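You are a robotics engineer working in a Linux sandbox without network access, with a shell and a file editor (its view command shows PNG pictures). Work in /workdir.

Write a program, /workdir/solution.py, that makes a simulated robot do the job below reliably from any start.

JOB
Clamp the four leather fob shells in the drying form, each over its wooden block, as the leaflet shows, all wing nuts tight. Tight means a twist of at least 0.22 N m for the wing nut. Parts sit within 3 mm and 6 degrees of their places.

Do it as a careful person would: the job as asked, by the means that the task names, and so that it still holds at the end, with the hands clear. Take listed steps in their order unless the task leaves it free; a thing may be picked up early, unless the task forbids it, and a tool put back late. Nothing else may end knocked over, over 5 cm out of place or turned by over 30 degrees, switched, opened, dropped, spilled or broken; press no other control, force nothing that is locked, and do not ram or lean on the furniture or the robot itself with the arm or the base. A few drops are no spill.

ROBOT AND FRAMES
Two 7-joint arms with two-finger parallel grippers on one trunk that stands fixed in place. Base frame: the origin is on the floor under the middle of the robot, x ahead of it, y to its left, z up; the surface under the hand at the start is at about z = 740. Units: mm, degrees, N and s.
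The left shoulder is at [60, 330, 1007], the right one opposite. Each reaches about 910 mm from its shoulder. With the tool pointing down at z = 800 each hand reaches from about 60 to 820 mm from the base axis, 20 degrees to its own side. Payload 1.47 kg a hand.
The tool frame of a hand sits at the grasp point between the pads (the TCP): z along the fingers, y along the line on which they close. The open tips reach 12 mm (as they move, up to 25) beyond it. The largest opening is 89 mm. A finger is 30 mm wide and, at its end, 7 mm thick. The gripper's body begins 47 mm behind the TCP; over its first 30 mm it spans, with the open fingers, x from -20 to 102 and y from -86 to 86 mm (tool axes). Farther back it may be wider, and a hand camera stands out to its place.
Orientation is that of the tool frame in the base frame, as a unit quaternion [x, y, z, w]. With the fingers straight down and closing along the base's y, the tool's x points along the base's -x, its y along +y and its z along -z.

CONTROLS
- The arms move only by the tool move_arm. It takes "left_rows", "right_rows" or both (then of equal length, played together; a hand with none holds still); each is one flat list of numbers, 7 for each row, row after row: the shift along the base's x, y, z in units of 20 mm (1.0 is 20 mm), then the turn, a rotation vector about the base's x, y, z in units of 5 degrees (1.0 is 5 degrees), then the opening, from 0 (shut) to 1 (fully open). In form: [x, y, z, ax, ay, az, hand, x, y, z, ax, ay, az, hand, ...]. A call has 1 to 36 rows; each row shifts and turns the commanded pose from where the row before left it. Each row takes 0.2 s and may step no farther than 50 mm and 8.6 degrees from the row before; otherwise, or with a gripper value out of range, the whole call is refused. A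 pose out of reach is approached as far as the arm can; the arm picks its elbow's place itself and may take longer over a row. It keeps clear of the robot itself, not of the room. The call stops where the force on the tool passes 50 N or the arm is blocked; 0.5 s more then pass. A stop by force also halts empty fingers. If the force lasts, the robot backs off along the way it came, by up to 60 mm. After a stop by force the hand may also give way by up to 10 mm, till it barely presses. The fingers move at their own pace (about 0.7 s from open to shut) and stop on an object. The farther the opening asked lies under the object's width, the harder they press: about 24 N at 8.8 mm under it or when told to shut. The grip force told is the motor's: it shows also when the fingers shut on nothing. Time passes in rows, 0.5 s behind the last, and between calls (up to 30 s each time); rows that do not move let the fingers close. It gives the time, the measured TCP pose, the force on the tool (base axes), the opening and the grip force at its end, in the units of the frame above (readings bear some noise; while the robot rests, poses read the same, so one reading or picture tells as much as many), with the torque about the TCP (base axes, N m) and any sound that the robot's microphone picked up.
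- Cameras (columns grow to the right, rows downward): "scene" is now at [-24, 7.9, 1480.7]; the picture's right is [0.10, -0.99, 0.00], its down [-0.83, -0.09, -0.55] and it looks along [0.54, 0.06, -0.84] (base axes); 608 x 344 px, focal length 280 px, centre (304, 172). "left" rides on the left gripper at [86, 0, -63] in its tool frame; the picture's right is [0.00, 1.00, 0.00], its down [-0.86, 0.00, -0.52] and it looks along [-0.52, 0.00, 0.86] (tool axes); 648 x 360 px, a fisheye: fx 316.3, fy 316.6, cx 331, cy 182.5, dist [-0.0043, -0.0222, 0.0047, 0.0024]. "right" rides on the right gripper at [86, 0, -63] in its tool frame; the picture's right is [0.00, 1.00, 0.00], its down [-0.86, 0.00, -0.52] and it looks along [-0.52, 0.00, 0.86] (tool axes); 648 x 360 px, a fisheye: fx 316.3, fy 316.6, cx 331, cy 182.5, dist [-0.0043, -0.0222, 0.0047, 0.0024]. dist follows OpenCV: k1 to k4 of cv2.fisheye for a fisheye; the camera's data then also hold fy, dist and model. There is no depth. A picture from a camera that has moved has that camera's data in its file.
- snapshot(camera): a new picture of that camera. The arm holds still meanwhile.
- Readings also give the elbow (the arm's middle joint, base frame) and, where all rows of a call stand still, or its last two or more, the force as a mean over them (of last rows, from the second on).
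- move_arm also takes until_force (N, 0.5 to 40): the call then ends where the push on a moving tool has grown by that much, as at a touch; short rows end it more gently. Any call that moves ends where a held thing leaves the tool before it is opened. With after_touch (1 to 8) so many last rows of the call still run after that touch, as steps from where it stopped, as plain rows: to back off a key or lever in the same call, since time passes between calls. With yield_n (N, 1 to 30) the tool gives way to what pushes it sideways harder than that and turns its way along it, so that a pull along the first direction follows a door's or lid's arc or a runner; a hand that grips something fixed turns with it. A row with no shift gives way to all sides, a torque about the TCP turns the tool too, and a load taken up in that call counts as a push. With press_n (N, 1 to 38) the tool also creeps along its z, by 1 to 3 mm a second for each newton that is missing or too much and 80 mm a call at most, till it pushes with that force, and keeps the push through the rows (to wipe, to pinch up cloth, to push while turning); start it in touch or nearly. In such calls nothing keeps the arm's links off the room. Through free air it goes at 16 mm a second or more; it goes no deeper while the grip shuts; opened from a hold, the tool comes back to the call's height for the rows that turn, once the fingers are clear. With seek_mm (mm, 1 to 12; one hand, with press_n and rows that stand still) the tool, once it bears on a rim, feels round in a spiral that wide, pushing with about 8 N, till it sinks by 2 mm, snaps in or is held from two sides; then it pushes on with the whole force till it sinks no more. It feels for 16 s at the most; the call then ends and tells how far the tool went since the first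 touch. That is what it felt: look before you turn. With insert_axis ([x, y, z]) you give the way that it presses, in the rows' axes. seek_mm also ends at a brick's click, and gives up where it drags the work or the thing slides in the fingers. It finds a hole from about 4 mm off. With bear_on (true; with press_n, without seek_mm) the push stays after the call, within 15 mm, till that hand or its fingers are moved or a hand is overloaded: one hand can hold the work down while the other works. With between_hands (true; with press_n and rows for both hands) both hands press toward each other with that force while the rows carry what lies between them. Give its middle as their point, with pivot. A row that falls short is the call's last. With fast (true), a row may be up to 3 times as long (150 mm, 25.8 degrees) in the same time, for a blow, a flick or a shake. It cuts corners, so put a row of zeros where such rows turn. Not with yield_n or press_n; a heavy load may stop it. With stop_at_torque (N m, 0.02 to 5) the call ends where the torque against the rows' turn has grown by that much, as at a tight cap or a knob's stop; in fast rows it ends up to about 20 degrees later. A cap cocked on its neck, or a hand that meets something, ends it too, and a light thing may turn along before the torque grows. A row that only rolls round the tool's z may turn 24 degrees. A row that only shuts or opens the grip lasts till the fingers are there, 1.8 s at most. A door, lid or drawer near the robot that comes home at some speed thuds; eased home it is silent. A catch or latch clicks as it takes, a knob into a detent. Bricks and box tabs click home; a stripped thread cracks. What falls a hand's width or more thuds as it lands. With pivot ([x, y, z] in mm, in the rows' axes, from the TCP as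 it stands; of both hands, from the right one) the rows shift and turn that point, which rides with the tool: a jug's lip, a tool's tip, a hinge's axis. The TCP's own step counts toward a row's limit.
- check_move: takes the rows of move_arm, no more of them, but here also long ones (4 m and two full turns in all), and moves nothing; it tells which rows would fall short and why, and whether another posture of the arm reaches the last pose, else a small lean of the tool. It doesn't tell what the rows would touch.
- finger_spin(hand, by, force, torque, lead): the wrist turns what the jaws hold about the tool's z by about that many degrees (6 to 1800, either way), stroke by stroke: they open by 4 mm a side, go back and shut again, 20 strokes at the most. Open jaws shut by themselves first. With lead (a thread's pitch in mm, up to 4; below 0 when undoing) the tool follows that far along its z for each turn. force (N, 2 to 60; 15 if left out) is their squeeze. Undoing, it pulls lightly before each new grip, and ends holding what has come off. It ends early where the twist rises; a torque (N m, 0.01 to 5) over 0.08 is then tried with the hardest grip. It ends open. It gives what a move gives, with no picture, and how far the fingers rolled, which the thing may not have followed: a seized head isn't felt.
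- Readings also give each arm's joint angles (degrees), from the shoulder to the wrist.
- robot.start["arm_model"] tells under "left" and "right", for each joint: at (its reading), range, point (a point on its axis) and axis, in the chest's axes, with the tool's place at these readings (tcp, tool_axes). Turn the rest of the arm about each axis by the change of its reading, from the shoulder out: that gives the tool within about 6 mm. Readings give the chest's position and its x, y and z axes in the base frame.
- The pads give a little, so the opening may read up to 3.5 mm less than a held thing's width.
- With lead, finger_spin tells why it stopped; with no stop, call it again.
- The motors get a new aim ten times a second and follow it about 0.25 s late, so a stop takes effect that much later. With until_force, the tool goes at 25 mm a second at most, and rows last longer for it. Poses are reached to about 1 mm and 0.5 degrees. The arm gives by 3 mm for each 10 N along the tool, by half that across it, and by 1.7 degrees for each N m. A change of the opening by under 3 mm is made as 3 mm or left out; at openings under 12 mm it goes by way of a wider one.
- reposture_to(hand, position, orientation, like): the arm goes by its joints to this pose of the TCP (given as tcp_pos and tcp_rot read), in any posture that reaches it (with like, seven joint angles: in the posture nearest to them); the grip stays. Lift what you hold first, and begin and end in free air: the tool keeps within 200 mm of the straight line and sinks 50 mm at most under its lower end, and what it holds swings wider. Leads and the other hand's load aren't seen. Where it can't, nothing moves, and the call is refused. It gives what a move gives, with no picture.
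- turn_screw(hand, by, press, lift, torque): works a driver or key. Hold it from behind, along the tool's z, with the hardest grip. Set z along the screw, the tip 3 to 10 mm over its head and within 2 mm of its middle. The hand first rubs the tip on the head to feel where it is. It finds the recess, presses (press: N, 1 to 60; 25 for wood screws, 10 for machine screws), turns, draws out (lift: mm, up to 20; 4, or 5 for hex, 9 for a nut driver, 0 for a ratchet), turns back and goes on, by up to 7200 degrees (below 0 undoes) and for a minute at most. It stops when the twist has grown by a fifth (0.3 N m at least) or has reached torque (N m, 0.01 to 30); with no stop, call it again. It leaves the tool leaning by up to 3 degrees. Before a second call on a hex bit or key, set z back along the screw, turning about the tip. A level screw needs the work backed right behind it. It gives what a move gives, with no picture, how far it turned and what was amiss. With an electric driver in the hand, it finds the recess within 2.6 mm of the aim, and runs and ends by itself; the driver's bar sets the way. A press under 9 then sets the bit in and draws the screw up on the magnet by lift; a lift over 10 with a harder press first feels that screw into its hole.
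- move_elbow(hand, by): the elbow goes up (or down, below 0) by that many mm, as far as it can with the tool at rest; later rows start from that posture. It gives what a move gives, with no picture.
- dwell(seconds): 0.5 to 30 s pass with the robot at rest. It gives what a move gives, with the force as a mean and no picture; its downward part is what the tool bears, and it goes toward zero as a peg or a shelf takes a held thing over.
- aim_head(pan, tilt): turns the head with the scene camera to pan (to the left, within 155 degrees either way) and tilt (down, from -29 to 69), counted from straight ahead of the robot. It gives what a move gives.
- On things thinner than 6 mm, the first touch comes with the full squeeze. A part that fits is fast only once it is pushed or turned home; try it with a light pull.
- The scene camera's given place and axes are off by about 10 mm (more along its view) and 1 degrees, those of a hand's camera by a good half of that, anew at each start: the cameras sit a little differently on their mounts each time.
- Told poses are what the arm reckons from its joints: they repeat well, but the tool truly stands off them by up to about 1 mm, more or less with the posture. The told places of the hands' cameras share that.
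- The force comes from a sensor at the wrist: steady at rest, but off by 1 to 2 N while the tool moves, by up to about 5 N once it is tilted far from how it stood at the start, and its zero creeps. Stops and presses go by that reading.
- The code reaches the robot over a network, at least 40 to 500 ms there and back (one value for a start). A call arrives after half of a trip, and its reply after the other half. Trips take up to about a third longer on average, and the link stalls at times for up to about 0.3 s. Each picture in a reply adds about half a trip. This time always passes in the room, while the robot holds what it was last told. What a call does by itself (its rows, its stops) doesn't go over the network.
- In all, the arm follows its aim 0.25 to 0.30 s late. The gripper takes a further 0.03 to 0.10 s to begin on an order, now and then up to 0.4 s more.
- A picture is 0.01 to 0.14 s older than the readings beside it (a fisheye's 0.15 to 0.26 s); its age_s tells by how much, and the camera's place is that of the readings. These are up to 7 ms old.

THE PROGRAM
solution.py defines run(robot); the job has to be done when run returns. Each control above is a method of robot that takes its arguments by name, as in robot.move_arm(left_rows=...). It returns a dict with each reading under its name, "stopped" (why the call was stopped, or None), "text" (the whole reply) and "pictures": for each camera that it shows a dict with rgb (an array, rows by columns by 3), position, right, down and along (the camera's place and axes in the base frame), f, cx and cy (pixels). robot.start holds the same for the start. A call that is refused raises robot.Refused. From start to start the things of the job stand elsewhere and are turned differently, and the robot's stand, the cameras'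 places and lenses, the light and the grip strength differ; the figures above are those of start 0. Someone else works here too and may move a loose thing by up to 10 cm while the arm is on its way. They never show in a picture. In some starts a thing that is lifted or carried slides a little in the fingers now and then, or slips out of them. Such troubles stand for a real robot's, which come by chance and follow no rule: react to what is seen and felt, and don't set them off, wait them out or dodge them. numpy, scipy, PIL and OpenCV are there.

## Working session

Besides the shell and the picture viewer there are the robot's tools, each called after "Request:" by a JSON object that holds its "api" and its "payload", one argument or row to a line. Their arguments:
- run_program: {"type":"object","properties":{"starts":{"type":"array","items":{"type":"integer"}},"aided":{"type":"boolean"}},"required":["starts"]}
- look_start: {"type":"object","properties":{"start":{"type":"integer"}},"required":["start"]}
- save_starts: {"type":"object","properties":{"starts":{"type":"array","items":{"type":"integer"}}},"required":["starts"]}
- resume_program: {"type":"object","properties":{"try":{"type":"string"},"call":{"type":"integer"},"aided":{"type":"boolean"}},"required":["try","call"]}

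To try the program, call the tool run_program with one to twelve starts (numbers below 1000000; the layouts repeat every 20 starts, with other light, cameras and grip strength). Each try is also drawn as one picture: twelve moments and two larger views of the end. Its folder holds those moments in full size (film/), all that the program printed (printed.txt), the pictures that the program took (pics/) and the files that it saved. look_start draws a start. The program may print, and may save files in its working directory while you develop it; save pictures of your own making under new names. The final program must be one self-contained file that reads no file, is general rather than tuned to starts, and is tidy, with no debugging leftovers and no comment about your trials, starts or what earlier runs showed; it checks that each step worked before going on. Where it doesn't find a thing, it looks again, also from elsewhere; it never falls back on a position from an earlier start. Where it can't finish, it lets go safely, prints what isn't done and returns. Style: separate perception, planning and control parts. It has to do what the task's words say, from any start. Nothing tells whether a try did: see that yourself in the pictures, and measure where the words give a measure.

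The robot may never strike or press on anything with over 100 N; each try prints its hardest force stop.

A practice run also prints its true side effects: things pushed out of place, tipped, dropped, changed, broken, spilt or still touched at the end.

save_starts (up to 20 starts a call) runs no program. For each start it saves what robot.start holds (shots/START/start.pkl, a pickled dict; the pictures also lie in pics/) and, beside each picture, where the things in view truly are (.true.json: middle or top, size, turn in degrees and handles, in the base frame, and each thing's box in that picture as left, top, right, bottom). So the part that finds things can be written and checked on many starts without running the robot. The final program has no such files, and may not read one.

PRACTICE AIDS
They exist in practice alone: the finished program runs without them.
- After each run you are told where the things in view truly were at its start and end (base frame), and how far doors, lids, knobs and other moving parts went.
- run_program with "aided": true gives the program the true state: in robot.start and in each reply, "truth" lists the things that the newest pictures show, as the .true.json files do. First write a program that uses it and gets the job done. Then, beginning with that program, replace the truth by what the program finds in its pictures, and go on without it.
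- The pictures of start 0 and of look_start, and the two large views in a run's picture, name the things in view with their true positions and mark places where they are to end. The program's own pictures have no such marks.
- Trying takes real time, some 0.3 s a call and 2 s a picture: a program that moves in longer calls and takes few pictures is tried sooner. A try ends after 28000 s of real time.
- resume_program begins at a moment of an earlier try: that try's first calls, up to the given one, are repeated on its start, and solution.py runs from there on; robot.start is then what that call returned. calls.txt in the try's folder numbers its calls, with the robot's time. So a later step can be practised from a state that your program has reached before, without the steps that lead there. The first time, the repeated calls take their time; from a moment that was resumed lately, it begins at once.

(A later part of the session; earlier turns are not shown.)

```bash
cd /workdir && cat src/c_perception.py
```

```text
# ======================================================================================
# Perception: shapes are found by colour, then laid onto the edges in the pictures
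# ======================================================================================

CAMERA_MOUNT = pose((86.1, 0, -63), turn(Y, -31.15) @ turn(Z, 90))

# Spreads of a guessed pose: x, y, z in mm, turns about them in degrees.
LOOSE = (10, 10, 5, 8, 8, 15)
LEVEL = (20, 20, 1, 0.01, 0.01, 6)


def blur(image, sigma):
    return cv2.GaussianBlur(image, (0, 0), sigma)


def sample(image, pixels):
    pixels = pixels.astype(np.float32)
    return cv2.remap(image, pixels[..., 0], pixels[..., 1], cv2.INTER_LINEAR, borderMode=cv2.BORDER_REPLICATE)


def fill_hull(image, pixels, value):
    cv2.fillConvexPoly(image, cv2.convexHull(np.round(pixels).astype(np.int32)), value)


def round_kernel(size):
    return cv2.getStructuringElement(cv2.MORPH_ELLIPSE, (size, size))


class Grid:
    """A level map whose columns run along x and whose rows run along y."""

    def __init__(self, low, high, cell):
        self.low, self.cell = np.array(low[:2], float), cell
        self.columns, self.rows = ((np.array(high[:2]) - self.low) / cell + 1).astype(int)

    def pixels(self, points):
        return (np.asarray(points)[..., :2] - self.low) / self.cell

    def places(self, pixels):
        return np.asarray(pixels) * self.cell + self.low

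    def all_places(self, z):
        places = self.places(np.dstack(np.meshgrid(np.arange(self.columns), np.arange(self.rows))))
        return np.dstack([places, np.full(places.shape[:2], z)])


class Optics:
    """What is learnt about one camera: how it sits on its mount, and how it shows the mat."""

    def __init__(self):
        self.correction = np.eye(4)
        self.mat_samples = []

    def mat_colour(self, tones):
        """The mat's colour as this camera shows it, over all its pictures that have much mat in them."""
        brightness, red, yellow = tones.reshape(-1, 3)[::7].T
        green = (yellow - red > 0.2) & (red < -0.03) & (brightness > np.log(40))
        if green.mean() > 0.12:
            self.mat_samples.append((np.median(red[green]), np.median(yellow[green])))
        return np.median(self.mat_samples, axis=0) if self.mat_samples else np.array([-0.13, 0.24])


class View:
    """One picture with its camera. The gap of the fingers is given for a hand's camera."""

    def __init__(self, picture, optics, gap=None):
        axes = np.column_stack([picture["right"], picture["down"], picture["along"]])
        self.told = pose(picture["position"], Rotation.from_matrix(axes).as_matrix())
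        self.tool = self.told @ inverse(CAMERA_MOUNT)
        self.optics, self.gap = optics, gap
        self.focal = np.array([picture["f"], picture.get("fy", picture["f"])])
        self.centre = np.array([picture["cx"], picture["cy"]])
        self.fisheye = picture["dist"] if picture.get("model") == "fisheye" else None
        self.rgb = blur(picture["rgb"].astype(np.float32), 0.7)
        self.size = np.array(self.rgb.shape[1::-1])
        logs = np.log(blur(self.rgb, 0.7) + 4)
        self.tones = np.dstack([logs[..., 1], logs[..., 0] - logs[..., 1], logs[..., 1] - logs[..., 2]])
        self.tones[..., 1:] -= optics.mat_colour(self.tones)

    @property
    def camera(self):
        return self.told @ self.optics.correction

    @property
    def eye(self):
        return self.camera[:3, 3]

    def project(self, points, camera=None):
        camera = self.camera if camera is None else camera
        seen = (np.asarray(points) - camera[:3, 3]) @ camera[:3, :3]
        if self.fisheye is None:
            return seen[..., :2] / np.maximum(seen[..., 2:], 1) * self.focal + self.centre
        radius = np.linalg.norm(seen[..., :2], axis=-1, keepdims=True) + 1e-9
        angle = np.arctan2(radius, seen[..., 2:])
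        bent = angle * np.polyval(np.r_[self.fisheye[::-1], 1], np.minimum(angle, 1.4) ** 2)
        return seen[..., :2] * bent / radius * self.focal + self.centre

    def on_level(self, pixels, z):
        """Where the lines of sight through these pixels meet the level z."""
        plane = (np.asarray(pixels, float) - self.centre) / self.focal
        bent = np.linalg.norm(plane, axis=-1, keepdims=True) + 1e-9
        angle = np.arctan(bent)
        if self.fisheye is not None:
            for _ in range(8):
                angle = bent / np.polyval(np.r_[self.fisheye[::-1], 1], angle ** 2)
        rays = np.concatenate([plane * np.sin(angle) / bent, np.cos(angle)], -1) @ self.camera[:3, :3].T
        return self.eye + rays * (z - self.eye[2]) / np.minimum(rays[..., 2:], -1e-3)

    def hidden(self, covers=()):
        """Mask of what the picture's border, the fingers and the covers (shape, pose) hide."""
        mask = np.ones(self.size[::-1], np.uint8)
        mask[1:-1, 1:-1] = 0
        bodies = [carry(T, body) for shape, T in covers for body in shape.bodies]
        if self.gap is not None:
            bodies += [carry(self.tool, body) for body in finger_bodies(round(self.gap))]
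            columns, rows = np.meshgrid(np.arange(self.size[0]), np.arange(self.size[1]))
            mask[np.hypot(columns - self.centre[0], rows - self.centre[1]) > self.focal[0]] = 1
        for body in bodies:
            fill_hull(mask, self.project(body), 1)
        return cv2.dilate(mask, round_kernel(7)).astype(np.float32)

    def from_above(self, grid, z, covers=()):
        """The tones of the level z on a grid, and where they are known."""
        pixels = self.project(grid.all_places(z))
        return sample(self.tones, pixels), sample(self.hidden(covers), pixels) < 0.5


class Overhead:
    """A view redrawn as from straight above its camera, true to scale on the level z."""

    def __init__(self, view, grid, z, covers):
        self.eye, self.grid, self.z = view.eye, grid, z
        self.tones, self.known = view.from_above(grid, z, covers)
        scaled = self.tones * np.float32((1, 3, 2))
        dx, dy = (cv2.Sobel(scaled, -1, i, 1 - i) / 8 for i in (1, 0))
        across = [np.linalg.norm(dx * np.cos(a) + dy * np.sin(a), axis=2) for a in np.arange(8) * np.pi / 8]
        edges = [np.tanh(np.maximum(across[k] - across[k - 4], 0) / 0.05).astype(np.float32) for k in range(8)]
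        self.edges = np.array([np.where(self.known, blur(cv2.dilate(edge, round_kernel(3)), 0.7), np.float32(0.25))
                               for edge in edges])

    def project(self, points):
        return self.grid.pixels(self.eye + (points - self.eye) * (self.z - self.eye[2]) / (points - self.eye)[..., 2:])

    def likeness(self, colour, radius):
        """How much of the colour there is near each cell, from 0 to 1."""
        like = np.exp(-0.5 * np.square((self.tones[..., 1:] - colour) / 0.09).sum(2)) * self.known
        size = radius / self.grid.cell
        return cv2.dilate(blur(like.astype(np.float32), size / 5), round_kernel(int(size / 3) * 2 + 1))


def edge_normals(corners):
    sides = np.roll(corners, -1, 0) - corners
    return unit(np.c_[sides[:, 1], -sides[:, 0]])


def mirrors_ceiling(sight, normals):
    """Whether polished faces, seen from the directions `sight`, show the bright ceiling rather than the table."""
    facing = (sight * normals).sum(1)
    return (facing > 0) & (2 * facing * normals[:, 2] > sight[:, 2])


def visible_marks(shape, T, view):
    """The marks that face the view, as rows of point, normal in the picture, and style."""
    points, styles = shape.marks[:, :3], shape.marks[:, 9]
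    places, outward, faces = carry(T, points), shape.marks[:, 3:6] @ T[:3, :3].T, shape.marks[:, 6:9] @ T[:3, :3].T
    sight = unit(view.eye - places)
    contrast = np.where(styles == GLINT, 1 * mirrors_ceiling(sight, faces) - mirrors_ceiling(sight, outward), 1)
    tangents = view.project(places + 0.1 * np.cross(faces, outward)) - view.project(places)
    normals = unit(np.c_[-tangents[:, 1], tangents[:, 0]]) * contrast[:, None]
    return np.c_[points, normals, styles][((sight * faces).sum(1) > 0.3) & (contrast != 0)]


def contour(shape, T, view, step=3.0):
    """The shape's edges as the view would show them: points of the shape, normals in the picture, styles."""
    hulls = []
    for body in shape.drawn:
        pixels = view.project(carry(T, body))
        order = cv2.convexHull(pixels.astype(np.float32), returnPoints=False)[:, 0]
        hulls.append((body[order], pixels[order]))
    rows, from_top = [], (view.eye - T[:3, 3]) @ T[:3, 2] > 0
    for body, (points, corners) in zip(shape.drawn, hulls):
        lengths = np.linalg.norm(np.roll(corners, -1, 0) - corners, axis=1)
        run = np.r_[0, np.cumsum(lengths)]
        along = np.arange(step / 2, run[-1], step)
        side = np.searchsorted(run, along) - 1
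        share = ((along - run[side]) / lengths[side])[:, None]
        between = points[side] + share * (np.roll(points, -1, 0) - points)[side]
        pixels = corners[side] + share * (np.roll(corners, -1, 0) - corners)[side]
        outside = np.ones(len(side), bool)
        for _, other in hulls:
            if other is not corners:
                normals = edge_normals(other)
                outside &= (pixels @ normals.T - (other * normals).sum(1)).max(1) > 1
        shown = (outside | (body is shape.dome and from_top)) & (between[:, 2] > shape.sunk_to)
        rows.append(np.c_[between, edge_normals(corners)[side], np.where(outside, OUTLINE, SHADE)][shown])
    rows.append(visible_marks(shape, T, view))
    rows = np.vstack(rows)
    return rows[:, :3], rows[:, 3:5], rows[:, 5].astype(int)


class Edges:
    """For each visible point of a shape's contour, the best edge of the picture within `reach` pixels."""

    def __init__(self, shape, T, view, hidden, reach):
        points, normals, styles = contour(shape, T, view)
        pixels = view.project(carry(T, points))
        visible = sample(hidden, pixels[:, None])[:, 0] < 0.5 if len(points) else np.zeros(0, bool)
        self.view, self.total = view, len(points)
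        self.points, self.normals, self.styles = points[visible], normals[visible], styles[visible]
        self.found, self.strength = pixels[visible], np.zeros(visible.sum())
        if visible.any():
            self._search(reach)

    def _search(self, reach):
        offsets = np.arange(-reach - 2.5, reach + 2.51, 0.5)
        colours = sample(self.view.rgb, self.found[:, None] + offsets[:, None] * self.normals[:, None])
        colours /= colours.mean(1, keepdims=True) + 12
        change = colours[:, 6:-2] - colours[:, 2:-6]
        brighter = change.mean(2)
        hue = np.hypot(change[..., 0] - change[..., 1], 0.7 * (change[..., 1] - change[..., 2]))
        groove = ((colours[:, 8:] + colours[:, :-8]) / 2 - colours[:, 4:-4]).mean(2)
        slope, contrast = (colours[:, 8:] - colours[:, :-8]).mean(2), np.hypot(brighter, 3 * hue)
        response = np.choose(self.styles[:, None], [contrast, -brighter, 2 * groove, 3 * hue - brighter, brighter, slope])
        offsets = offsets[4:-4]
        peak = (response[:, 1:-1] >= response[:, :-2]) & (response[:, 1:-1] > response[:, 2:])
        merit = np.where(peak, response[:, 1:-1], 0) * np.exp(-0.5 * (offsets[1:-1] / reach) ** 2)
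        best, index = merit.argmax(1) + 1, np.arange(len(merit))
        before, top, after = (response[index, best + k] for k in (-1, 0, 1))
        fine = np.clip((after - before) / (2 * np.maximum(2 * top - before - after, 1e-6)), -1, 1)
        self.found = self.found + (offsets[best] + 0.5 * fine)[:, None] * self.normals
        self.strength = np.where(merit.max(1) > 0, np.clip((top - 0.025) / 0.1, 0, 1), 0)

    def misses(self, T, camera=None):
        return ((self.view.project(carry(T, self.points), camera) - self.found) * self.normals).sum(1)

    def agreement(self, T):
        return np.sqrt(self.strength) * np.exp(-0.5 * (self.misses(T) / np.where(self.styles == SHADE, 2, 1)) ** 2)


def robust_step(misses, weights, offset, spread, softness):
    """Gauss-Newton step for misses(step), drawn toward -offset with the given spread."""
    step, probe = np.zeros(len(offset)), 0.02
    start = misses(step)
    slopes = np.column_stack([(misses(probe * axis) - start) / probe for axis in np.eye(len(step))])
    prior = np.diag(1 / np.square(np.asarray(spread, float)))
    for _ in range(6):
        weighted = slopes.T * weights / (1 + ((start + slopes @ step) / softness) ** 2)
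        step = -np.linalg.solve(weighted @ slopes + prior, weighted @ start + prior @ offset)
    return step


class Sighting:
    """A fitted pose, with the shares of its outer and inner contour that lie on edges of the pictures."""

    def __init__(self, shape, T, quality=0.0, detail=0.0, visible=0.0):
        self.shape, self.pose, self.quality, self.detail, self.visible = shape, T, quality, detail, visible

    @property
    def centre(self):
        return self.shape.centre(self.pose)

    @property
    def merit(self):
        return self.quality * (0.6 + 0.4 * self.detail) * min(self.visible + 0.4, 1)


def fit(shape, guess, views, spread, reaches=(6, 4, 2, 2), covers=(), axes=np.eye(3), start=None):
    """Lay the shape onto the views. The spread of the guess is given along `axes`."""
    both_axes = np.kron(np.eye(2), axes)
    hidden = [view.hidden(covers) for view in views]
    T = guess if start is None else start
    for reach in reaches:
        edges = [Edges(shape, T, view, mask, reach) for view, mask in zip(views, hidden)]
        weights = np.concatenate([e.strength * np.where(e.styles == SHADE, 0.15, 1) for e in edges])
        step = robust_step(lambda s: np.concatenate([e.misses(nudged(T, both_axes @ s)) for e in edges]),
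                           weights, both_axes.T @ difference(T, guess), spread, max(reach / 3, 0.7))
        T = nudged(T, both_axes @ step)
    agreements = [e.agreement(T) for e in edges]
    outer = [a[e.styles < HOLE] for a, e in zip(agreements, edges)]
    inner = np.concatenate([a[e.styles >= HOLE] for a, e in zip(agreements, edges)])
    return Sighting(shape, T, min((a.mean() for a in outer if len(a) >= 10), default=0.0),
                    inner.mean() if len(inner) >= 10 else 0.8, max(len(e.points) / max(e.total, 1) for e in edges))


def fit_thoroughly(shape, guess, views, spread, reaches=(6, 4, 2, 2), **options):
    """fit(), begun anew from jolts of the best pose so far, as edges that lie close are easily mistaken."""
    best = fit(shape, guess, views, spread, reaches, **options)
    jolts = np.diag([1.5, 1.5, 1.5, 7, 7, 7])
    for jolt in np.vstack([jolts, -jolts])[::-1]:
        if best.quality < 0.8:
            other = fit(shape, guess, views, spread, (3, 2, 2), start=nudged(best.pose, jolt), **options)
            best = other if other.merit > best.merit + 0.01 else best
    return best


def search(shape, sides, view, middle, span, covers=(), count=16, yaws=None):
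    """Rough poses, best first, in which the shape may rest on one of the sides within the span round the middle."""
    z, tile = middle[2] + min(shape.middle[2], 7), 64
    cell = 1.4 * (view.eye[2] - z) / view.focal[0]
    margin, tiles = int(2.2 * shape.radius / cell + 8), int(2 * span / cell / tile + 1)
    half = (tiles * tile / 2 + margin) * cell
    grid = Grid(np.subtract(middle, half), np.add(middle, half), cell)
    top = Overhead(view, grid, z, covers)
    likeness = top.likeness(shape.colour, shape.radius)
    windows = np.lib.stride_tricks.sliding_window_view(top.edges, (tile, tile), axis=(1, 2))
    yaw_step = np.clip(np.degrees(4 * cell / shape.radius), 3, 20)
    rests = [shape.resting(turn(Z, yaw) @ swing(side, -Z), middle[2]) for side in sides
             for yaw in np.arange(*(yaws or (0, 360 if any(side[:2]) else shape.period)), yaw_step)]
    best, which = np.zeros(likeness.shape, np.float32), np.zeros(likeness.shape, int)
    for corner in margin + tile * np.array(list(np.ndindex(tiles, tiles))):
        area = np.s_[corner[1]:corner[1] + tile, corner[0]:corner[0] + tile]
        if likeness[area].max() < 0.3:
            continue
        scores = []
        for rest in rests:
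            T = shifted(rest, (*grid.places(corner + tile // 2), 0))
            points, normals, _ = contour(shape, T, top, step=2.0)
            keep = slice(None, None, len(points) // 120 + 1)
            starts = np.round(top.project(carry(T, points[keep]))).astype(int) - tile // 2
            columns, rows = np.clip(starts, 0, np.array(windows.shape[2:0:-1]) - 1).T
            direction = np.round(np.arctan2(normals[keep, 1], normals[keep, 0]) / (np.pi / 8)).astype(int) % 8
            scores.append(windows[direction, rows, columns].mean(0))
        best[area], which[area] = np.max(scores, 0) * np.minimum(likeness[area] / 0.4, 1), np.argmax(scores, 0)
    found = []
    while len(found) < count and best.max() > 0.3:
        row, column = np.unravel_index(best.argmax(), best.shape)
        found.append(shifted(rests[which[row, column]], (*grid.places((column, row)), 0)))
        cv2.circle(best, (int(column), int(row)), int(0.2 * shape.radius / cell + 2), 0, -1)
    return found


def looks_right(sighting, view, covers=(), on_table=False):
    """Whether the picture has the shape's colour within its outline. A wing nut shows it only where it glints."""
    shape, mask = sighting.shape, np.zeros(view.size[::-1], np.uint8)
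    for body in shape.bodies:
        fill_hull(mask, view.project(carry(sighting.pose, body)), 1)
    shown = view.hidden(covers) < 0.5
    inside = shown & (cv2.erode(mask, round_kernel(3)) > 0)
    around = shown & (cv2.dilate(mask, round_kernel(15)) > cv2.dilate(mask, round_kernel(7)))
    coloured = np.linalg.norm(view.tones[..., 1:] - shape.colour, axis=2) < (0.3 if shape is WASHER else 0.14)
    within, without = (np.sum(coloured & area) / max(area.sum(), 1) for area in (inside, around))
    return within > 0.45 if shape is not NUT else within > 0.15 + 1.5 * without * on_table


def overlap(a, b):
    """Whether two sightings cannot both be true."""
    if (a.shape is FRAME) != (b.shape is FRAME):
        return False
    return norm((a.centre - b.centre)[:2]) < 0.55 * (a.shape.radius + b.shape.radius)


def distinct(sightings):
    """The best of each group of sightings that overlap."""
    kept = []
    for sighting in sorted(sightings, key=lambda s: -s.merit):
        if not any(overlap(sighting, other) for other in kept):
            kept.append(sighting)
    return kept


def spot(shapes, view, middle, span, covers, any_side=True, on_table=True):
    """The loose parts that a view shows within the span round the middle, which also gives their level."""
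    found = []
    for shape in shapes:
        sides = shape.usual_sides + (shape.other_sides if any_side else ())
        for T in search(shape, sides, view, middle, span, covers):
            sighting = fit(shape, T, [view], LOOSE, (4, 3, 2, 2), covers)
            if sighting.merit > 0.45 and looks_right(sighting, view, covers, on_table):
                found.append(sighting)
    return distinct(found)


def find_large(shape, view, middle, span, covers=(), yaws=None, spread=LEVEL):
    """The base, the frame or the leaflet in a view, or None."""
    guesses = search(shape, shape.usual_sides, view, middle, span, covers, yaws=yaws)
    found = [fit(shape, T, [view], spread, (8, 5, 3, 2), covers) for T in guesses]
    found = [s for s in found if s.merit > 0.4 and looks_right(s, view, covers)]
    return max(found, key=lambda s: s.merit, default=None)


def refit_leaflet(guess, view, covers):
    """The leaflet's pose from a view of its foot, or the guess if that is not seen well."""
    starts = [guess @ pose((x, y, 0)) for x in (-30, -10, 10) for y in (-15, 15)]
    found = [fit(LEAFLET, guess, [view], (20, 20, 0.01, 0.01, 0.01, 2), (14, 8, 4, 2), covers, start=T) for T in starts]
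    best = max(found, key=lambda s: s.quality)
    return best.pose if best.quality > 0.7 else guess


def find_stud(over, base_top, view, covers):
    """How far the stud stands from where it is expected, under the pose `over`."""
    guess = pose((*over[:2, 3], base_top))
    seen = fit_thoroughly(STUD, guess, [view], (0.7, 0.7, 0.1, 0.01, 0.01, 0.01), (3, 2, 2), covers=covers)
    return (seen.pose - guess)[:3, 3] * (1, 1, 0) * (seen.quality > 0.55 and seen.visible > 0.55)


def turned_over(shape, T):
    about_middle = pose(shape.middle, turn(X, 180)) @ pose(-shape.middle)
    return T @ about_middle


def identify(part, views):
    """What lies where the part was seen, from close views, or None. Other parts and ways of lying are tried too."""

    def best_of(guesses):
        found = [fit(shape, T, views, LOOSE, (10, 6, 4, 2, 2)) for shape, T in guesses]
        found = [s for s in found if norm((s.centre - part.centre)[:2]) < 20 + part.shape.radius]
        return max(found, key=lambda s: s.merit + 0.03 * (tilt(s.pose) < 35) + 0.05 * (s.shape is part.shape),
                   default=Sighting(part.shape, part.pose))

    best = best_of([(part.shape, part.pose)])
    if best.merit < 0.8:
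        foot = (*part.centre[:2], part.shape.bottom(part.pose))
        guesses = [(shape, T) for shape in ([FRAME] if part.shape is FRAME else SMALL_PARTS)
                   for T in search(shape, shape.usual_sides + shape.other_sides, views[-1], foot, 30, count=5)]
        best = best_of([(best.shape, best.pose)] + guesses)
    shape = best.shape
    if (0, 0, 1) in shape.other_sides:
        best = best_of([(shape, best.pose), (shape, turned_over(shape, best.pose))])
    best = fit_thoroughly(best.shape, best.pose, views, LOOSE, (2, 2))
    if best.merit < 0.5 or not any(looks_right(best, view) for view in views):
        return None
    if shape is WASHER and tilt(best.pose) > 90:
        best.pose = turned_over(shape, best.pose)
    return best


def fit_held(shape, grip, view):
    """The held part in the tool frame, given as `grip` before it may have slid or swung between the pads."""
    guess, axes, pads = view.tool @ grip, view.tool[:3, :3], pose((0, 0, fingertip(view.gap) - 5))
    best = fit_thoroughly(shape, guess, [view], (1, 1.5, 2, 1.5, 4, 3), axes=axes)
    if best.merit < 0.72:
        for swung, slid in itertools.product((0, -12, 12, -25, 25), (0, 4, 9)):
            seed = view.tool @ pads @ pose((0, 0, slid), turn(Y, swung)) @ inverse(pads) @ grip
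            other = fit(shape, seed, [view], (3, 1.5, 3, 1.5, 6, 3), axes=axes)
            if other.merit > best.merit + 0.05:
                best = other
    best.pose = inverse(view.tool) @ best.pose
    return best


def fit_on_stud(guess, view):
    """A wing nut on its stud, however far it may have turned from the guess."""
    spread, reaches = (1.5, 1.5, 2, 0.3, 0.3, 10), (10, 6, 4, 2, 2)
    best = fit_thoroughly(NUT, guess, [view], spread, reaches)
    if best.quality < 0.62:
        others = [fit(NUT, guess @ level_pose(0, 0, 0, yaw), [view], spread, reaches) for yaw in range(30, 151, 20)]
        best = max([best] + others, key=lambda s: s.quality + 0.05 * (s is best))
    return best


def calibrate(views, seen, guess, height_spread):
    """Fit the camera's place on its mount, and the frame's pose, to views in which the frame was `seen`."""
    optics, T = views[0].optics, guess
    edges = [Edges(FRAME, FRAME.twin_nearest(S, T), view, view.hidden(), 3) for view, S in zip(views, seen)]
    for number, softness in enumerate((20, 6, 2, 1, 0.7, 0.7)):
        if number >= 3:
            edges = [Edges(FRAME, T, view, view.hidden(), 3) for view in views]

        def misses(step):
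            correction = nudged(optics.correction, step[6:])
            return np.concatenate([e.misses(nudged(T, step[:6]), e.view.told @ correction) for e in edges])

        offset = np.r_[difference(T, guess), difference(optics.correction, np.eye(4))]
        spread = (30, 30, height_spread, 0.005, 0.005, 10, 5, 5, 5, 0.6, 0.6, 0.6)
        step = robust_step(misses, np.concatenate([e.strength for e in edges]), offset, spread, softness)
        T, optics.correction = nudged(T, step[:6]), nudged(optics.correction, step[6:])
    return Sighting(FRAME, T, min(e.agreement(T).mean() for e in edges if len(e.points)), 1.0, 1.0)


BOARD_HEIGHT, UNKNOWN_HEIGHT = 7.0, 30.0


def ground_heights(view, grid, table, covers=()):
    """How high the ground may be over the table, told by its colour, and where the view shows it."""
    tones, known = view.from_above(grid, table, covers)
    tones = blur(tones, 1.0)
    lit = tones[..., 0] > np.log(20)
    mat = lit & (np.linalg.norm(tones[..., 1:] - MAT, axis=2) < 0.09)
    board = lit & (np.linalg.norm(tones[..., 1:] - WOOD, axis=2) < 0.16)
    heights = np.select([mat, board], [0, BOARD_HEIGHT], UNKNOWN_HEIGHT).astype(np.float32)
    thin_seams_removed = cv2.morphologyEx(heights, cv2.MORPH_OPEN, round_kernel(5))
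    return np.maximum(thin_seams_removed, np.minimum(heights, BOARD_HEIGHT)), known


def table_corners(view, grid, table):
    """The corners of the rectangle round the mat."""
    heights, known = ground_heights(view, grid, table)
    mat = cv2.morphologyEx(((heights == 0) & known).astype(np.uint8), cv2.MORPH_OPEN, round_kernel(9))
    _, labels, stats, _ = cv2.connectedComponentsWithStats(mat)
    areas = stats[1:, cv2.CC_STAT_AREA]
    large = np.isin(labels, 1 + np.flatnonzero(areas > 0.05 * areas.max(initial=0)))
    if not large.any():
        return None
    return grid.places(cv2.boxPoints(cv2.minAreaRect(cv2.findNonZero(large.astype(np.uint8)))))
```

```bash
cd /workdir && cat src/d_planning.py
```

```text
# ======================================================================================
# Planning: where there is room, how a part is held, and the way there
# ======================================================================================

SIDES = {"left": 1, "right": -1}
SHOULDER = {side: np.array([60.0, 330.0 * sign, 1007.0]) for side, sign in SIDES.items()}
UPPER_ARM, FOREARM, WRIST_OFFSET, HAND_LENGTH, PEDESTAL_RADIUS = 297.7, 351.2, 76.0, 247.0, 85.0
WRIST_POINTS = box((-45, 45), (-45, 45), (-62, 0), 45)
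FINGERS_DOWN = np.diag([1.0, -1.0, -1.0])
TABLE_HEIGHT, WALL_HEIGHT = 740.0, 2000.0
UPRIGHT = 35  # A part that is tilted less than this stands on its foot.
LEAN_RANGE = (-20, 85)
DETOUR = 60.0  # The cost of putting a part down to take it anew.
ROW_SHIFT, ROW_TURN = 45.0, 8.0


def hand_pose(place, facing, lean=0.0):
    """Fingers down, with the camera on the side `facing`. A lean swings the fingers to that side."""
    return pose(place, turn(Z, facing) @ FINGERS_DOWN @ turn(Y, lean))


def facing_of(tool):
    return azimuth(tool[:3, 1]) + 90


def bearing(side, place):
    return azimuth(np.asarray(place)[:2] - SHOULDER[side][:2])


def twist_of(side, tool):
    """How far the hand is turned from facing away from its shoulder."""
    return wrap(facing_of(tool) - bearing(side, tool[:3, 3]))


def posture(side, tool):
    """With the elbow up: how near the arm is to its limits of reach, bend and roll (1 is at them), and its wrist."""
    along = tool[:3, 2]
    root = tool[:3, 3] - HAND_LENGTH * along - SHOULDER[side]
    offset = unit(root * (1, 1, 0))
    for _ in range(4):
        wrist = root - WRIST_OFFSET * offset
        stretch = norm(wrist)
        cosine = (FOREARM ** 2 + stretch ** 2 - UPPER_ARM ** 2) / (2 * FOREARM * stretch)
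        slope = np.arcsin(wrist[2] / stretch) - np.arccos(min(cosine, 1)) - np.radians(12.75)
        forearm = unit(wrist * (1, 1, 0)) * np.cos(slope) + Z * np.sin(slope)
        offset = unit(forearm - along * (forearm @ along))
    bend, roll = angle_between(forearm, along), azimuth(offset @ tool[:3, :3]) * SIDES[side]
    loads = [(stretch - 560) / 78, (220 - stretch) / 95, (45 - bend) / 27, (roll - 90) / 78, (-roll - 90) / 62]
    return np.maximum(loads, 0), SHOULDER[side] + wrist


@dataclass
class Hold:
    """A part between the fingers: its pose in the tool frame, and its width there."""

    shape: Shape
    grip: np.ndarray
    width: float

    def tool_for(self, T):
        return T @ inverse(self.grip)

    @property
    def points(self):
        return carry(self.grip, box(*zip(self.shape.points.min(0), self.shape.points.max(0)), 10))

    @property
    def upright(self):
        """Whether the part stands about upright when the fingers point down."""
        return angle_between(self.grip[:3, 2], -Z) < UPRIGHT

    def put_down_leans(self):
        """Leans of the hand at which the part, let go, ends upright, or else on its side, or else as it is.

        Yields the detours that are then needed in all, and the leans with their costs.
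        """
        up = self.grip[:3, 2]
        righting = (np.degrees(np.arctan2(up[0], -up[2])) + 110) % 360 - 110
        for detours, wanted, slack in ((1, righting, self.shape.topple), (2, righting - 90, 20)):
            leans = np.unique(np.clip(wanted - np.linspace(0, slack, 5), *LEAN_RANGE))
            leans = [(lean, 8 * ((wanted - lean) / slack) ** 2) for lean in leans if abs(wanted - lean) < slack + 0.1]
            if leans and abs(up[1]) < 0.5:
                yield detours, leans
        yield 3, [(0.0, 0.0)]


class World:
    """What is known of the table and the things on it."""

    def __init__(self):
        self.table = TABLE_HEIGHT
        self.grid = Grid((-150, -1100), (1400, 1100), 3.0)
        self.ground = np.full((self.grid.rows, self.grid.columns), UNKNOWN_HEIGHT, np.float32)
        self.walls = np.zeros_like(self.ground)
        self.base = self.leaflet = None
        self.loose = []  # Sightings of the parts that are yet to be fitted.
        self.fitted = {}  # For each filled place, its part's pose in the base's frame.

    def fitted_things(self):
        return [(place.shape, self.base @ T) for place, T in self.fitted.items()]

    def things(self, without=None):
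        large = [(shape, T) for shape, T in ((BASE, self.base), (LEAFLET, self.leaflet)) if T is not None]
        return large + self.fitted_things() + [(s.shape, s.pose) for s in self.loose if s is not without]

    def fence_in(self, corners):
        """Take all beyond the table's sides and far edge for a wall, and mark the arms' pedestals."""
        normals = edge_normals(corners)
        normals *= np.sign(((corners - corners.mean(0)) * normals).sum(1, keepdims=True))
        places = self.grid.all_places(0)[..., :2]
        for corner, normal in zip(corners, normals):
            if normal[0] > normals[:, 0].min():
                self.walls[(places - corner) @ normal > -10] = WALL_HEIGHT
        for shoulder in SHOULDER.values():
            self.walls[np.linalg.norm(places - shoulder[:2], axis=2) < PEDESTAL_RADIUS] = WALL_HEIGHT

    def map_ground(self, view):
        heights, known = ground_heights(view, self.grid, self.table, self.things())
        sight = self.grid.all_places(self.table) - view.eye
        known &= np.linalg.norm(sight[..., :2], axis=2) < -1.7 * sight[..., 2]
        self.ground[known] = heights[known]

    def note(self, sightings):
        """Take in newly seen loose parts. Of two accounts of one spot, the clearer stays."""
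        fitted = [Sighting(shape, T) for shape, T in self.fitted_things()]
        new = [s for s in sightings if not any(s.shape is f.shape and norm(s.centre - f.centre) < 6 for f in fitted)]
        self.loose = distinct(new + self.loose)

    def forget(self, part):
        self.loose = [s for s in self.loose if s is not part]

    def level_under(self, point):
        """The height of the table there, or of the form."""
        if np.all(np.abs(carry(inverse(self.base), point)[:2]) < BASE.points.max(0)[:2]):
            return self.base[2, 3] + FRAME_TOP * (STEPS["frame"][0] in self.fitted)
        return self.table + BOARD_HEIGHT / 2


class Relief:
    """The heights of all that a hand might meet: `close` for the fingers, `wide` with a margin all round."""

    def __init__(self, world, without=None):
        self.world, self.grid = world, world.grid
        things = np.zeros_like(world.ground)
        bodies = [carry(T, body) for shape, T in world.things(without) for body in shape.bodies]
        for body in sorted(bodies, key=lambda points: points[:, 2].max()):
            fill_hull(things, self.grid.pixels(body), float(body[:, 2].max() - world.table))
        self.close = world.table + np.maximum(things, np.minimum(world.ground, BOARD_HEIGHT))
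        self.wide = world.table + cv2.dilate(np.maximum.reduce([things, world.ground, world.walls]), round_kernel(7))

    def room(self, points, heights):
        cells = np.clip(np.round(self.grid.pixels(points)).astype(int), 0, (self.grid.columns - 1, self.grid.rows - 1))
        return (points[:, 2] - heights[cells[:, 1], cells[:, 0]]).min()

    def arm_room(self, tool, wrist, more_points=np.zeros((0, 3))):
        return self.room(np.vstack([carry(tool, HAND_POINTS), carry(tool, more_points), wrist + WRIST_POINTS]), self.wide)

    def cost(self, side, tool):
        """How awkward the pose is for the arm; infinite if it is out of reach or there is no room for the hand."""
        loads, wrist = posture(side, tool)
        other_shoulder = SHOULDER[side] * (1, -1, 1)
        crowded = SIDES[side] * tool[1, 3] < -230 or norm((tool[:3, 3] - other_shoulder)[:2]) < 280
        room = self.arm_room(tool, wrist) if loads.max() <= 1 and not crowded else -1
        return loads.sum() + 20 * np.sum(loads ** 5) + max(25 - room, 0) / 3 if room >= 0 else np.inf

    def free_spots(self, radius, spacing=14):
        """Places on the mat with nothing within the radius."""
        distance = cv2.distanceTransform((self.wide <= self.world.table).astype(np.uint8), cv2.DIST_L2, 3)
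        rows, columns = np.nonzero(distance[::spacing, ::spacing] * self.grid.cell > radius)
        return self.grid.places(np.c_[columns, rows] * spacing)


def cheapest(options):
    """Of tuples that begin with a cost, the cheapest that is possible, or None."""
    return min((option for option in options if option[0] < np.inf), key=lambda option: option[0], default=None)


def rows_between(a, b):
    step = difference(b, a)
    return int(np.ceil(max(norm(step[:3]) / ROW_SHIFT, norm(step[3:]) / ROW_TURN)))


def blend(side, start, goal):
    """Poses from start to goal that keep off the shoulder and never wind the wrist through its limit."""
    ends = (start, goal)
    twists = np.array([twist_of(side, T) for T in ends])
    leans = np.array([to_rotvec(hand_pose(0, facing_of(T))[:3, :3].T @ T[:3, :3]) for T in ends])
    inner = min(280, *(norm(T[:2, 3] - SHOULDER[side][:2]) for T in ends))
    turned = abs(twists[1] - twists[0] + wrap(bearing(side, goal[:3, 3]) - bearing(side, start[:3, 3])))
    count = max(rows_between(start, goal), int(np.hypot(turned, norm(leans[1] - leans[0])) / ROW_TURN + 1))
    poses = []
    for share in np.linspace(0, 1, count + 1):
        weights = np.array([1 - share, share])
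        place = weights @ [start[:3, 3], goal[:3, 3]]
        outward = (place - SHOULDER[side]) * (1, 1, 0)
        place += unit(outward) * max(inner - norm(outward), 0)
        poses.append(hand_pose(place, bearing(side, place) + weights @ twists) @ pose(0, from_rotvec(weights @ leans)))
    return poses


def drawn_in(side, tool, by):
    """The pose with the fingers straight down, nearer to the shoulder by that much."""
    outward = (tool[:3, 3] - SHOULDER[side]) * (1, 1, 0)
    return hand_pose(tool[:3, 3] - unit(outward) * min(by, norm(outward) - 280), facing_of(tool))


def route(side, start, goal, carried, relief, margin=15.0):
    """Poses that take the tool and the carried points up, across and down again."""
    allowed = max(1.05, *(posture(side, T)[0].max() for T in (start, goal)))
    ceiling = max(start[2, 3], goal[2, 3], relief.world.table + 260)
    options = []
    for by in (None, 0, 120, 260):
        stations = [start, goal] if by is None else [start, drawn_in(side, start, by), drawn_in(side, goal, by), goal]
        way = [T for a, b in zip(stations, stations[1:]) for T in blend(side, a, b)]
        needs = np.array([T[2, 3] + margin - relief.arm_room(T, posture(side, T)[1], carried) for T in way])
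        level = needs[needs <= ceiling].max(initial=0)
        way = [shifted(T, Z * max(level - T[2, 3], 0)) for T in way]
        faults = np.sum(needs > ceiling) + sum(posture(side, T)[0].max() > allowed for T in way)
        options.append((100 * faults + len(way) + level / 20, way))
    way = cheapest(options)[1]
    rise = way[:1] * 2 if rows_between(start, way[0]) and way[0][2, 3] > start[2, 3] + 2 else []
    descent = [way[-1], goal] if way[-1][2, 3] > goal[2, 3] + 2 else [goal]
    return rise + way[1:-1] + (way[-1:] if len(descent) > 1 else []) + descent


def parking(side, relief):
    """A pose that leaves the form and the scene camera's view free."""
    headings = SIDES[side] * np.arange(25, -6, -10)
    poses = [hand_pose((*(SHOULDER[side] + 400 * heading_vector(h))[:2], 980), h) for h in headings]
    beside = box((-60, 60), (-130, 130), (0, 0), 20)
    return next((T for T in poses if relief.room(carry(T, beside), relief.wide) > 0), poses[-1])


def aimed(target, distance, facing, lean):
    """The tool's pose when its camera looks at the target from that distance."""
    camera = hand_pose(0, facing, lean) @ CAMERA_MOUNT
    return hand_pose(np.asarray(target) - camera[:3, 3] - distance * camera[:3, 2], facing, lean)


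def viewpoint(side, relief, target, distance, facing, lean=0.0):
    """Cost and pose for a look at the target, as near to the facing and lean as is easy, or None."""
    options = []
    for turned, leaned in itertools.product(range(-180, 180, 30), (0, 15, -15, 30, 45)):
        tool = aimed(target, distance, facing + turned, lean + leaned)
        fingers_free = relief.room(carry(tool, finger_points(FULL_GAP)), relief.wide) > 10
        options.append((relief.cost(side, tool) + abs(turned) / 20 + abs(leaned) / 4 if fingers_free else np.inf, tool))
    return cheapest(options)


def side_step(side, relief, tool, distance=75.0):
    """A pose beside this one for a second look."""
    steps = [tool[:3, :3] @ direction * (1, 1, 0) for direction in (Y, -Y, (Y - X) / 1.4, (-Y - X) / 1.4)]
    poses = [shifted(tool, distance * step) for step in steps]
    return (cheapest((relief.cost(side, T) + k / 2, T) for k, T in enumerate(poses)) or (0, tool))[1]


@dataclass
class Grasp:
    side: str
    tool: np.ndarray
    hold: Hold
    opening: float
    cost: float
    detours: int = 0


def holds(part):
    """Cost, tool pose and width for each way to take the part."""
    shape, T = part.shape, part.pose
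    standing, points = tilt(T) < UPRIGHT, carry(T, shape.points)
    if shape in (FRAME, WASHER):
        styles = [(0, 0, 0), (0, 25, 14), (0, -18, 14)] if shape is WASHER and standing else [(0, 0, 0)]
    elif standing:
        styles = [(0, 0, 0), (0.35, 0, 10), (-0.35, 0, 10), (0, 25, 14), (0, -18, 14)]
    else:
        styles = [(0.8 if tilt(T) < 135 else 0, 0, 0), (0.4, -30, 18), (0, 0, 14), (0, 25, 14)]
    closings = [(T[:3, :3] @ heading_vector(heading), cost) for heading, cost in shape.closings]
    if shape is NUT and not standing:
        closings = [(unit(T[:3, 0] * (1, 1, 0)), 0)]
    elif UPRIGHT <= tilt(T) < 135:
        closings.append((unit(T[:3, 2] * (1, 1, 0)), 10))
    for (across, cost), sign, (offset, lean, more) in itertools.product(closings, (1, -1), styles):
        if abs(across[2]) > 0.6:
            continue
        down = -T[:3, 2] if standing else unit(across * across[2] - Z)
        axes = np.column_stack([np.cross(sign * across, down), sign * across, down])
        origin = carry(T, shape.waist if standing else shape.middle)
        local = (points - origin) @ axes
        depth = local[:, 2].max() - (shape.grip_height + FLANGE * (shape.dome is not None) if standing else 0.5)
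        ahead = offset * np.ptp(local[:, 0]) / 2
        between = local[(np.abs(local[:, 0] - ahead) < 15) & (local[:, 2] < depth), 1]
        width = np.ptp(between)
        if width < FULL_GAP - 8:
            tip = pose((ahead, (between.min() + between.max()) / 2, depth - 5 * abs(np.sin(np.radians(lean)))), turn(Y, lean))
            yield cost + more, pose(origin, axes) @ tip @ pose((10 * np.sign(lean), 0, -fingertip(width))), width


def plan_placing(side, hold, place, relief, bias=lambda side, tool: 0):
    """Cost and pose in the base's frame for putting the held part straight into its place, or None."""
    if not hold.upright:
        return None
    tools = [hold.tool_for(relief.world.base @ T) for T in place.poses()]
    return cheapest((relief.cost(side, tool) + bias(side, tool), T) for tool, T in zip(tools, place.poses()))


def stand_off(place, tool):
    """From where a held part is lined up with its place, so that it hides little of what guides it."""
    behind = 12 * heading_vector(facing_of(tool)) if place.on_stud else 90 * X * (place.shape is FRAME)
    return Z * (place.entry + 20) - behind


def plan_grasp(part, place, relief, bias=lambda side, tool: 0):
    """The best way to take the part for this place, or None. The relief leaves the part out."""
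    options = []
    for (cost, tool, width), side in itertools.product(holds(part), SIDES):
        cost += relief.cost(side, tool) + bias(side, tool)
        if cost < np.inf:
            openings = [min(width + spare, FULL_GAP) for spare in (16, 12, 8)]
            rooms = [relief.room(carry(tool, finger_points(gap)), relief.close) for gap in openings]
            cramped, opening = cheapest((2 * k + 0.7 * max(-room, 0) + 4 * max(-room - 5, 0), gap)
                                        for k, (room, gap) in enumerate(zip(rooms, openings)))
            options.append(Grasp(side, tool, Hold(part.shape, inverse(tool) @ part.pose, width), opening, cost + cramped))
    best = None
    for grasp in sorted(options, key=lambda option: option.cost):
        if best is None or grasp.cost < best.cost:
            placing = plan_placing(grasp.side, grasp.hold, place, relief)
            grasp.detours = 0 if placing else next(grasp.hold.put_down_leans())[0]
            grasp.cost += placing[0] if placing else DETOUR * grasp.detours
            best = grasp if best is None or grasp.cost < best.cost else best
    return best


def settled(shape, T, level):
    """How a part that is let go in this pose comes to lie."""
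    up = T[:3, 2]
    lies = Z if tilt(T) < shape.topple + 1 else -Z if tilt(T) > 135 else unit(up * (1, 1, 0))
    return shape.resting(swing(up, lies) @ T[:3, :3], level, shape.centre(T))


def plan_put_down(side, tool, hold, place, relief):
    """The tool's pose for setting the held part on free mat, so that it can be taken better, or None."""
    world, shape, fingers = relief.world, hold.shape, finger_points(hold.width)
    spots = sorted(relief.free_spots(shape.radius + 22),
                   key=lambda spot: norm(spot - tool[:2, 3]) + norm(spot - world.base[:2, 3]))[:40]
    plans = []
    for detours, leans in hold.put_down_leans():
        options = []
        for (lean, cost), spot, twist in itertools.product(leans, spots, range(-140, 141, 20)):
            turned = hand_pose(0, bearing(side, spot) + twist, lean) @ hold.grip
            goal = hold.tool_for(shape.resting(turned[:3, :3], world.table, spot))
            drop = max(world.table - carry(goal, fingers)[:, 2].min(), 0)
            goal = shifted(goal, Z * drop)
            way = (apart(goal, tool) + apart(goal, world.base)) / 150 + abs(twist - twist_of(side, tool)) / 90
            options.append((relief.cost(side, goal) + cost + drop + way, goal))
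        for rank, (cost, goal) in enumerate(sorted(options, key=lambda option: option[0])[:120]):
            if cost == np.inf or (rank > 15 and plans and cheapest(plans)[0] < DETOUR * detours):
                break
            grasp = plan_grasp(Sighting(shape, settled(shape, goal @ hold.grip, world.table)), place, relief)
            plans.append((cost + (grasp.cost if grasp else 5 * DETOUR), goal))
        if plans and cheapest(plans)[0] < DETOUR * detours:
            break
    return cheapest(plans)[1] if plans else None


@dataclass
class NutGrip:
    """A way to hold a wing nut on its stud."""

    facing: float  # Of the hand, from the line of the wings.
    width: float
    height: float  # Of the fingertips over the base.


BY_TIPS = NutGrip(90, WING_SPAN, WASHER_TOP + HUB_HEIGHT)
BY_FLATS = NutGrip(0, WING_THICKNESS + 1, STUD_HEIGHT + 2)


def turning_pose(stud, facing, grip=BY_TIPS):
    """The hand on a wing nut; `stud` is the stud's point in the base's top face."""
    return hand_pose(stud + Z * (grip.height + fingertip(grip.width)), facing)


def plan_strokes(place, relief, bias=lambda side, tool: 0):
    """Cost, side and the facing at which the half turns of a wing nut end, or None."""
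    stud = carry(relief.world.base, place.pose[:3, 3] * (1, 1, 0))
    options = []
    for side, twist in itertools.product(SIDES, range(-150, -29, 20)):
        sweep = [turning_pose(stud, bearing(side, stud) + twist + more) for more in range(0, 181, 20)]
        options.append((max(relief.cost(side, T) for T in sweep) + bias(side, sweep[0]), side, facing_of(sweep[0])))
    return cheapest(options)


def plan_pull(world):
    """How far the base has to come toward the robot so that the hands can work at all of its studs."""
    for distance in range(0, 41, 5):
        moved = copy.copy(world)
        moved.base = shifted(world.base, -X * distance)
        relief = Relief(moved)
        plans = [plan_strokes(place, relief) for place in STEPS["wing nuts"]]
        if all(plan and plan[0] < 6 for plan in plans):
            break
    return distance
```

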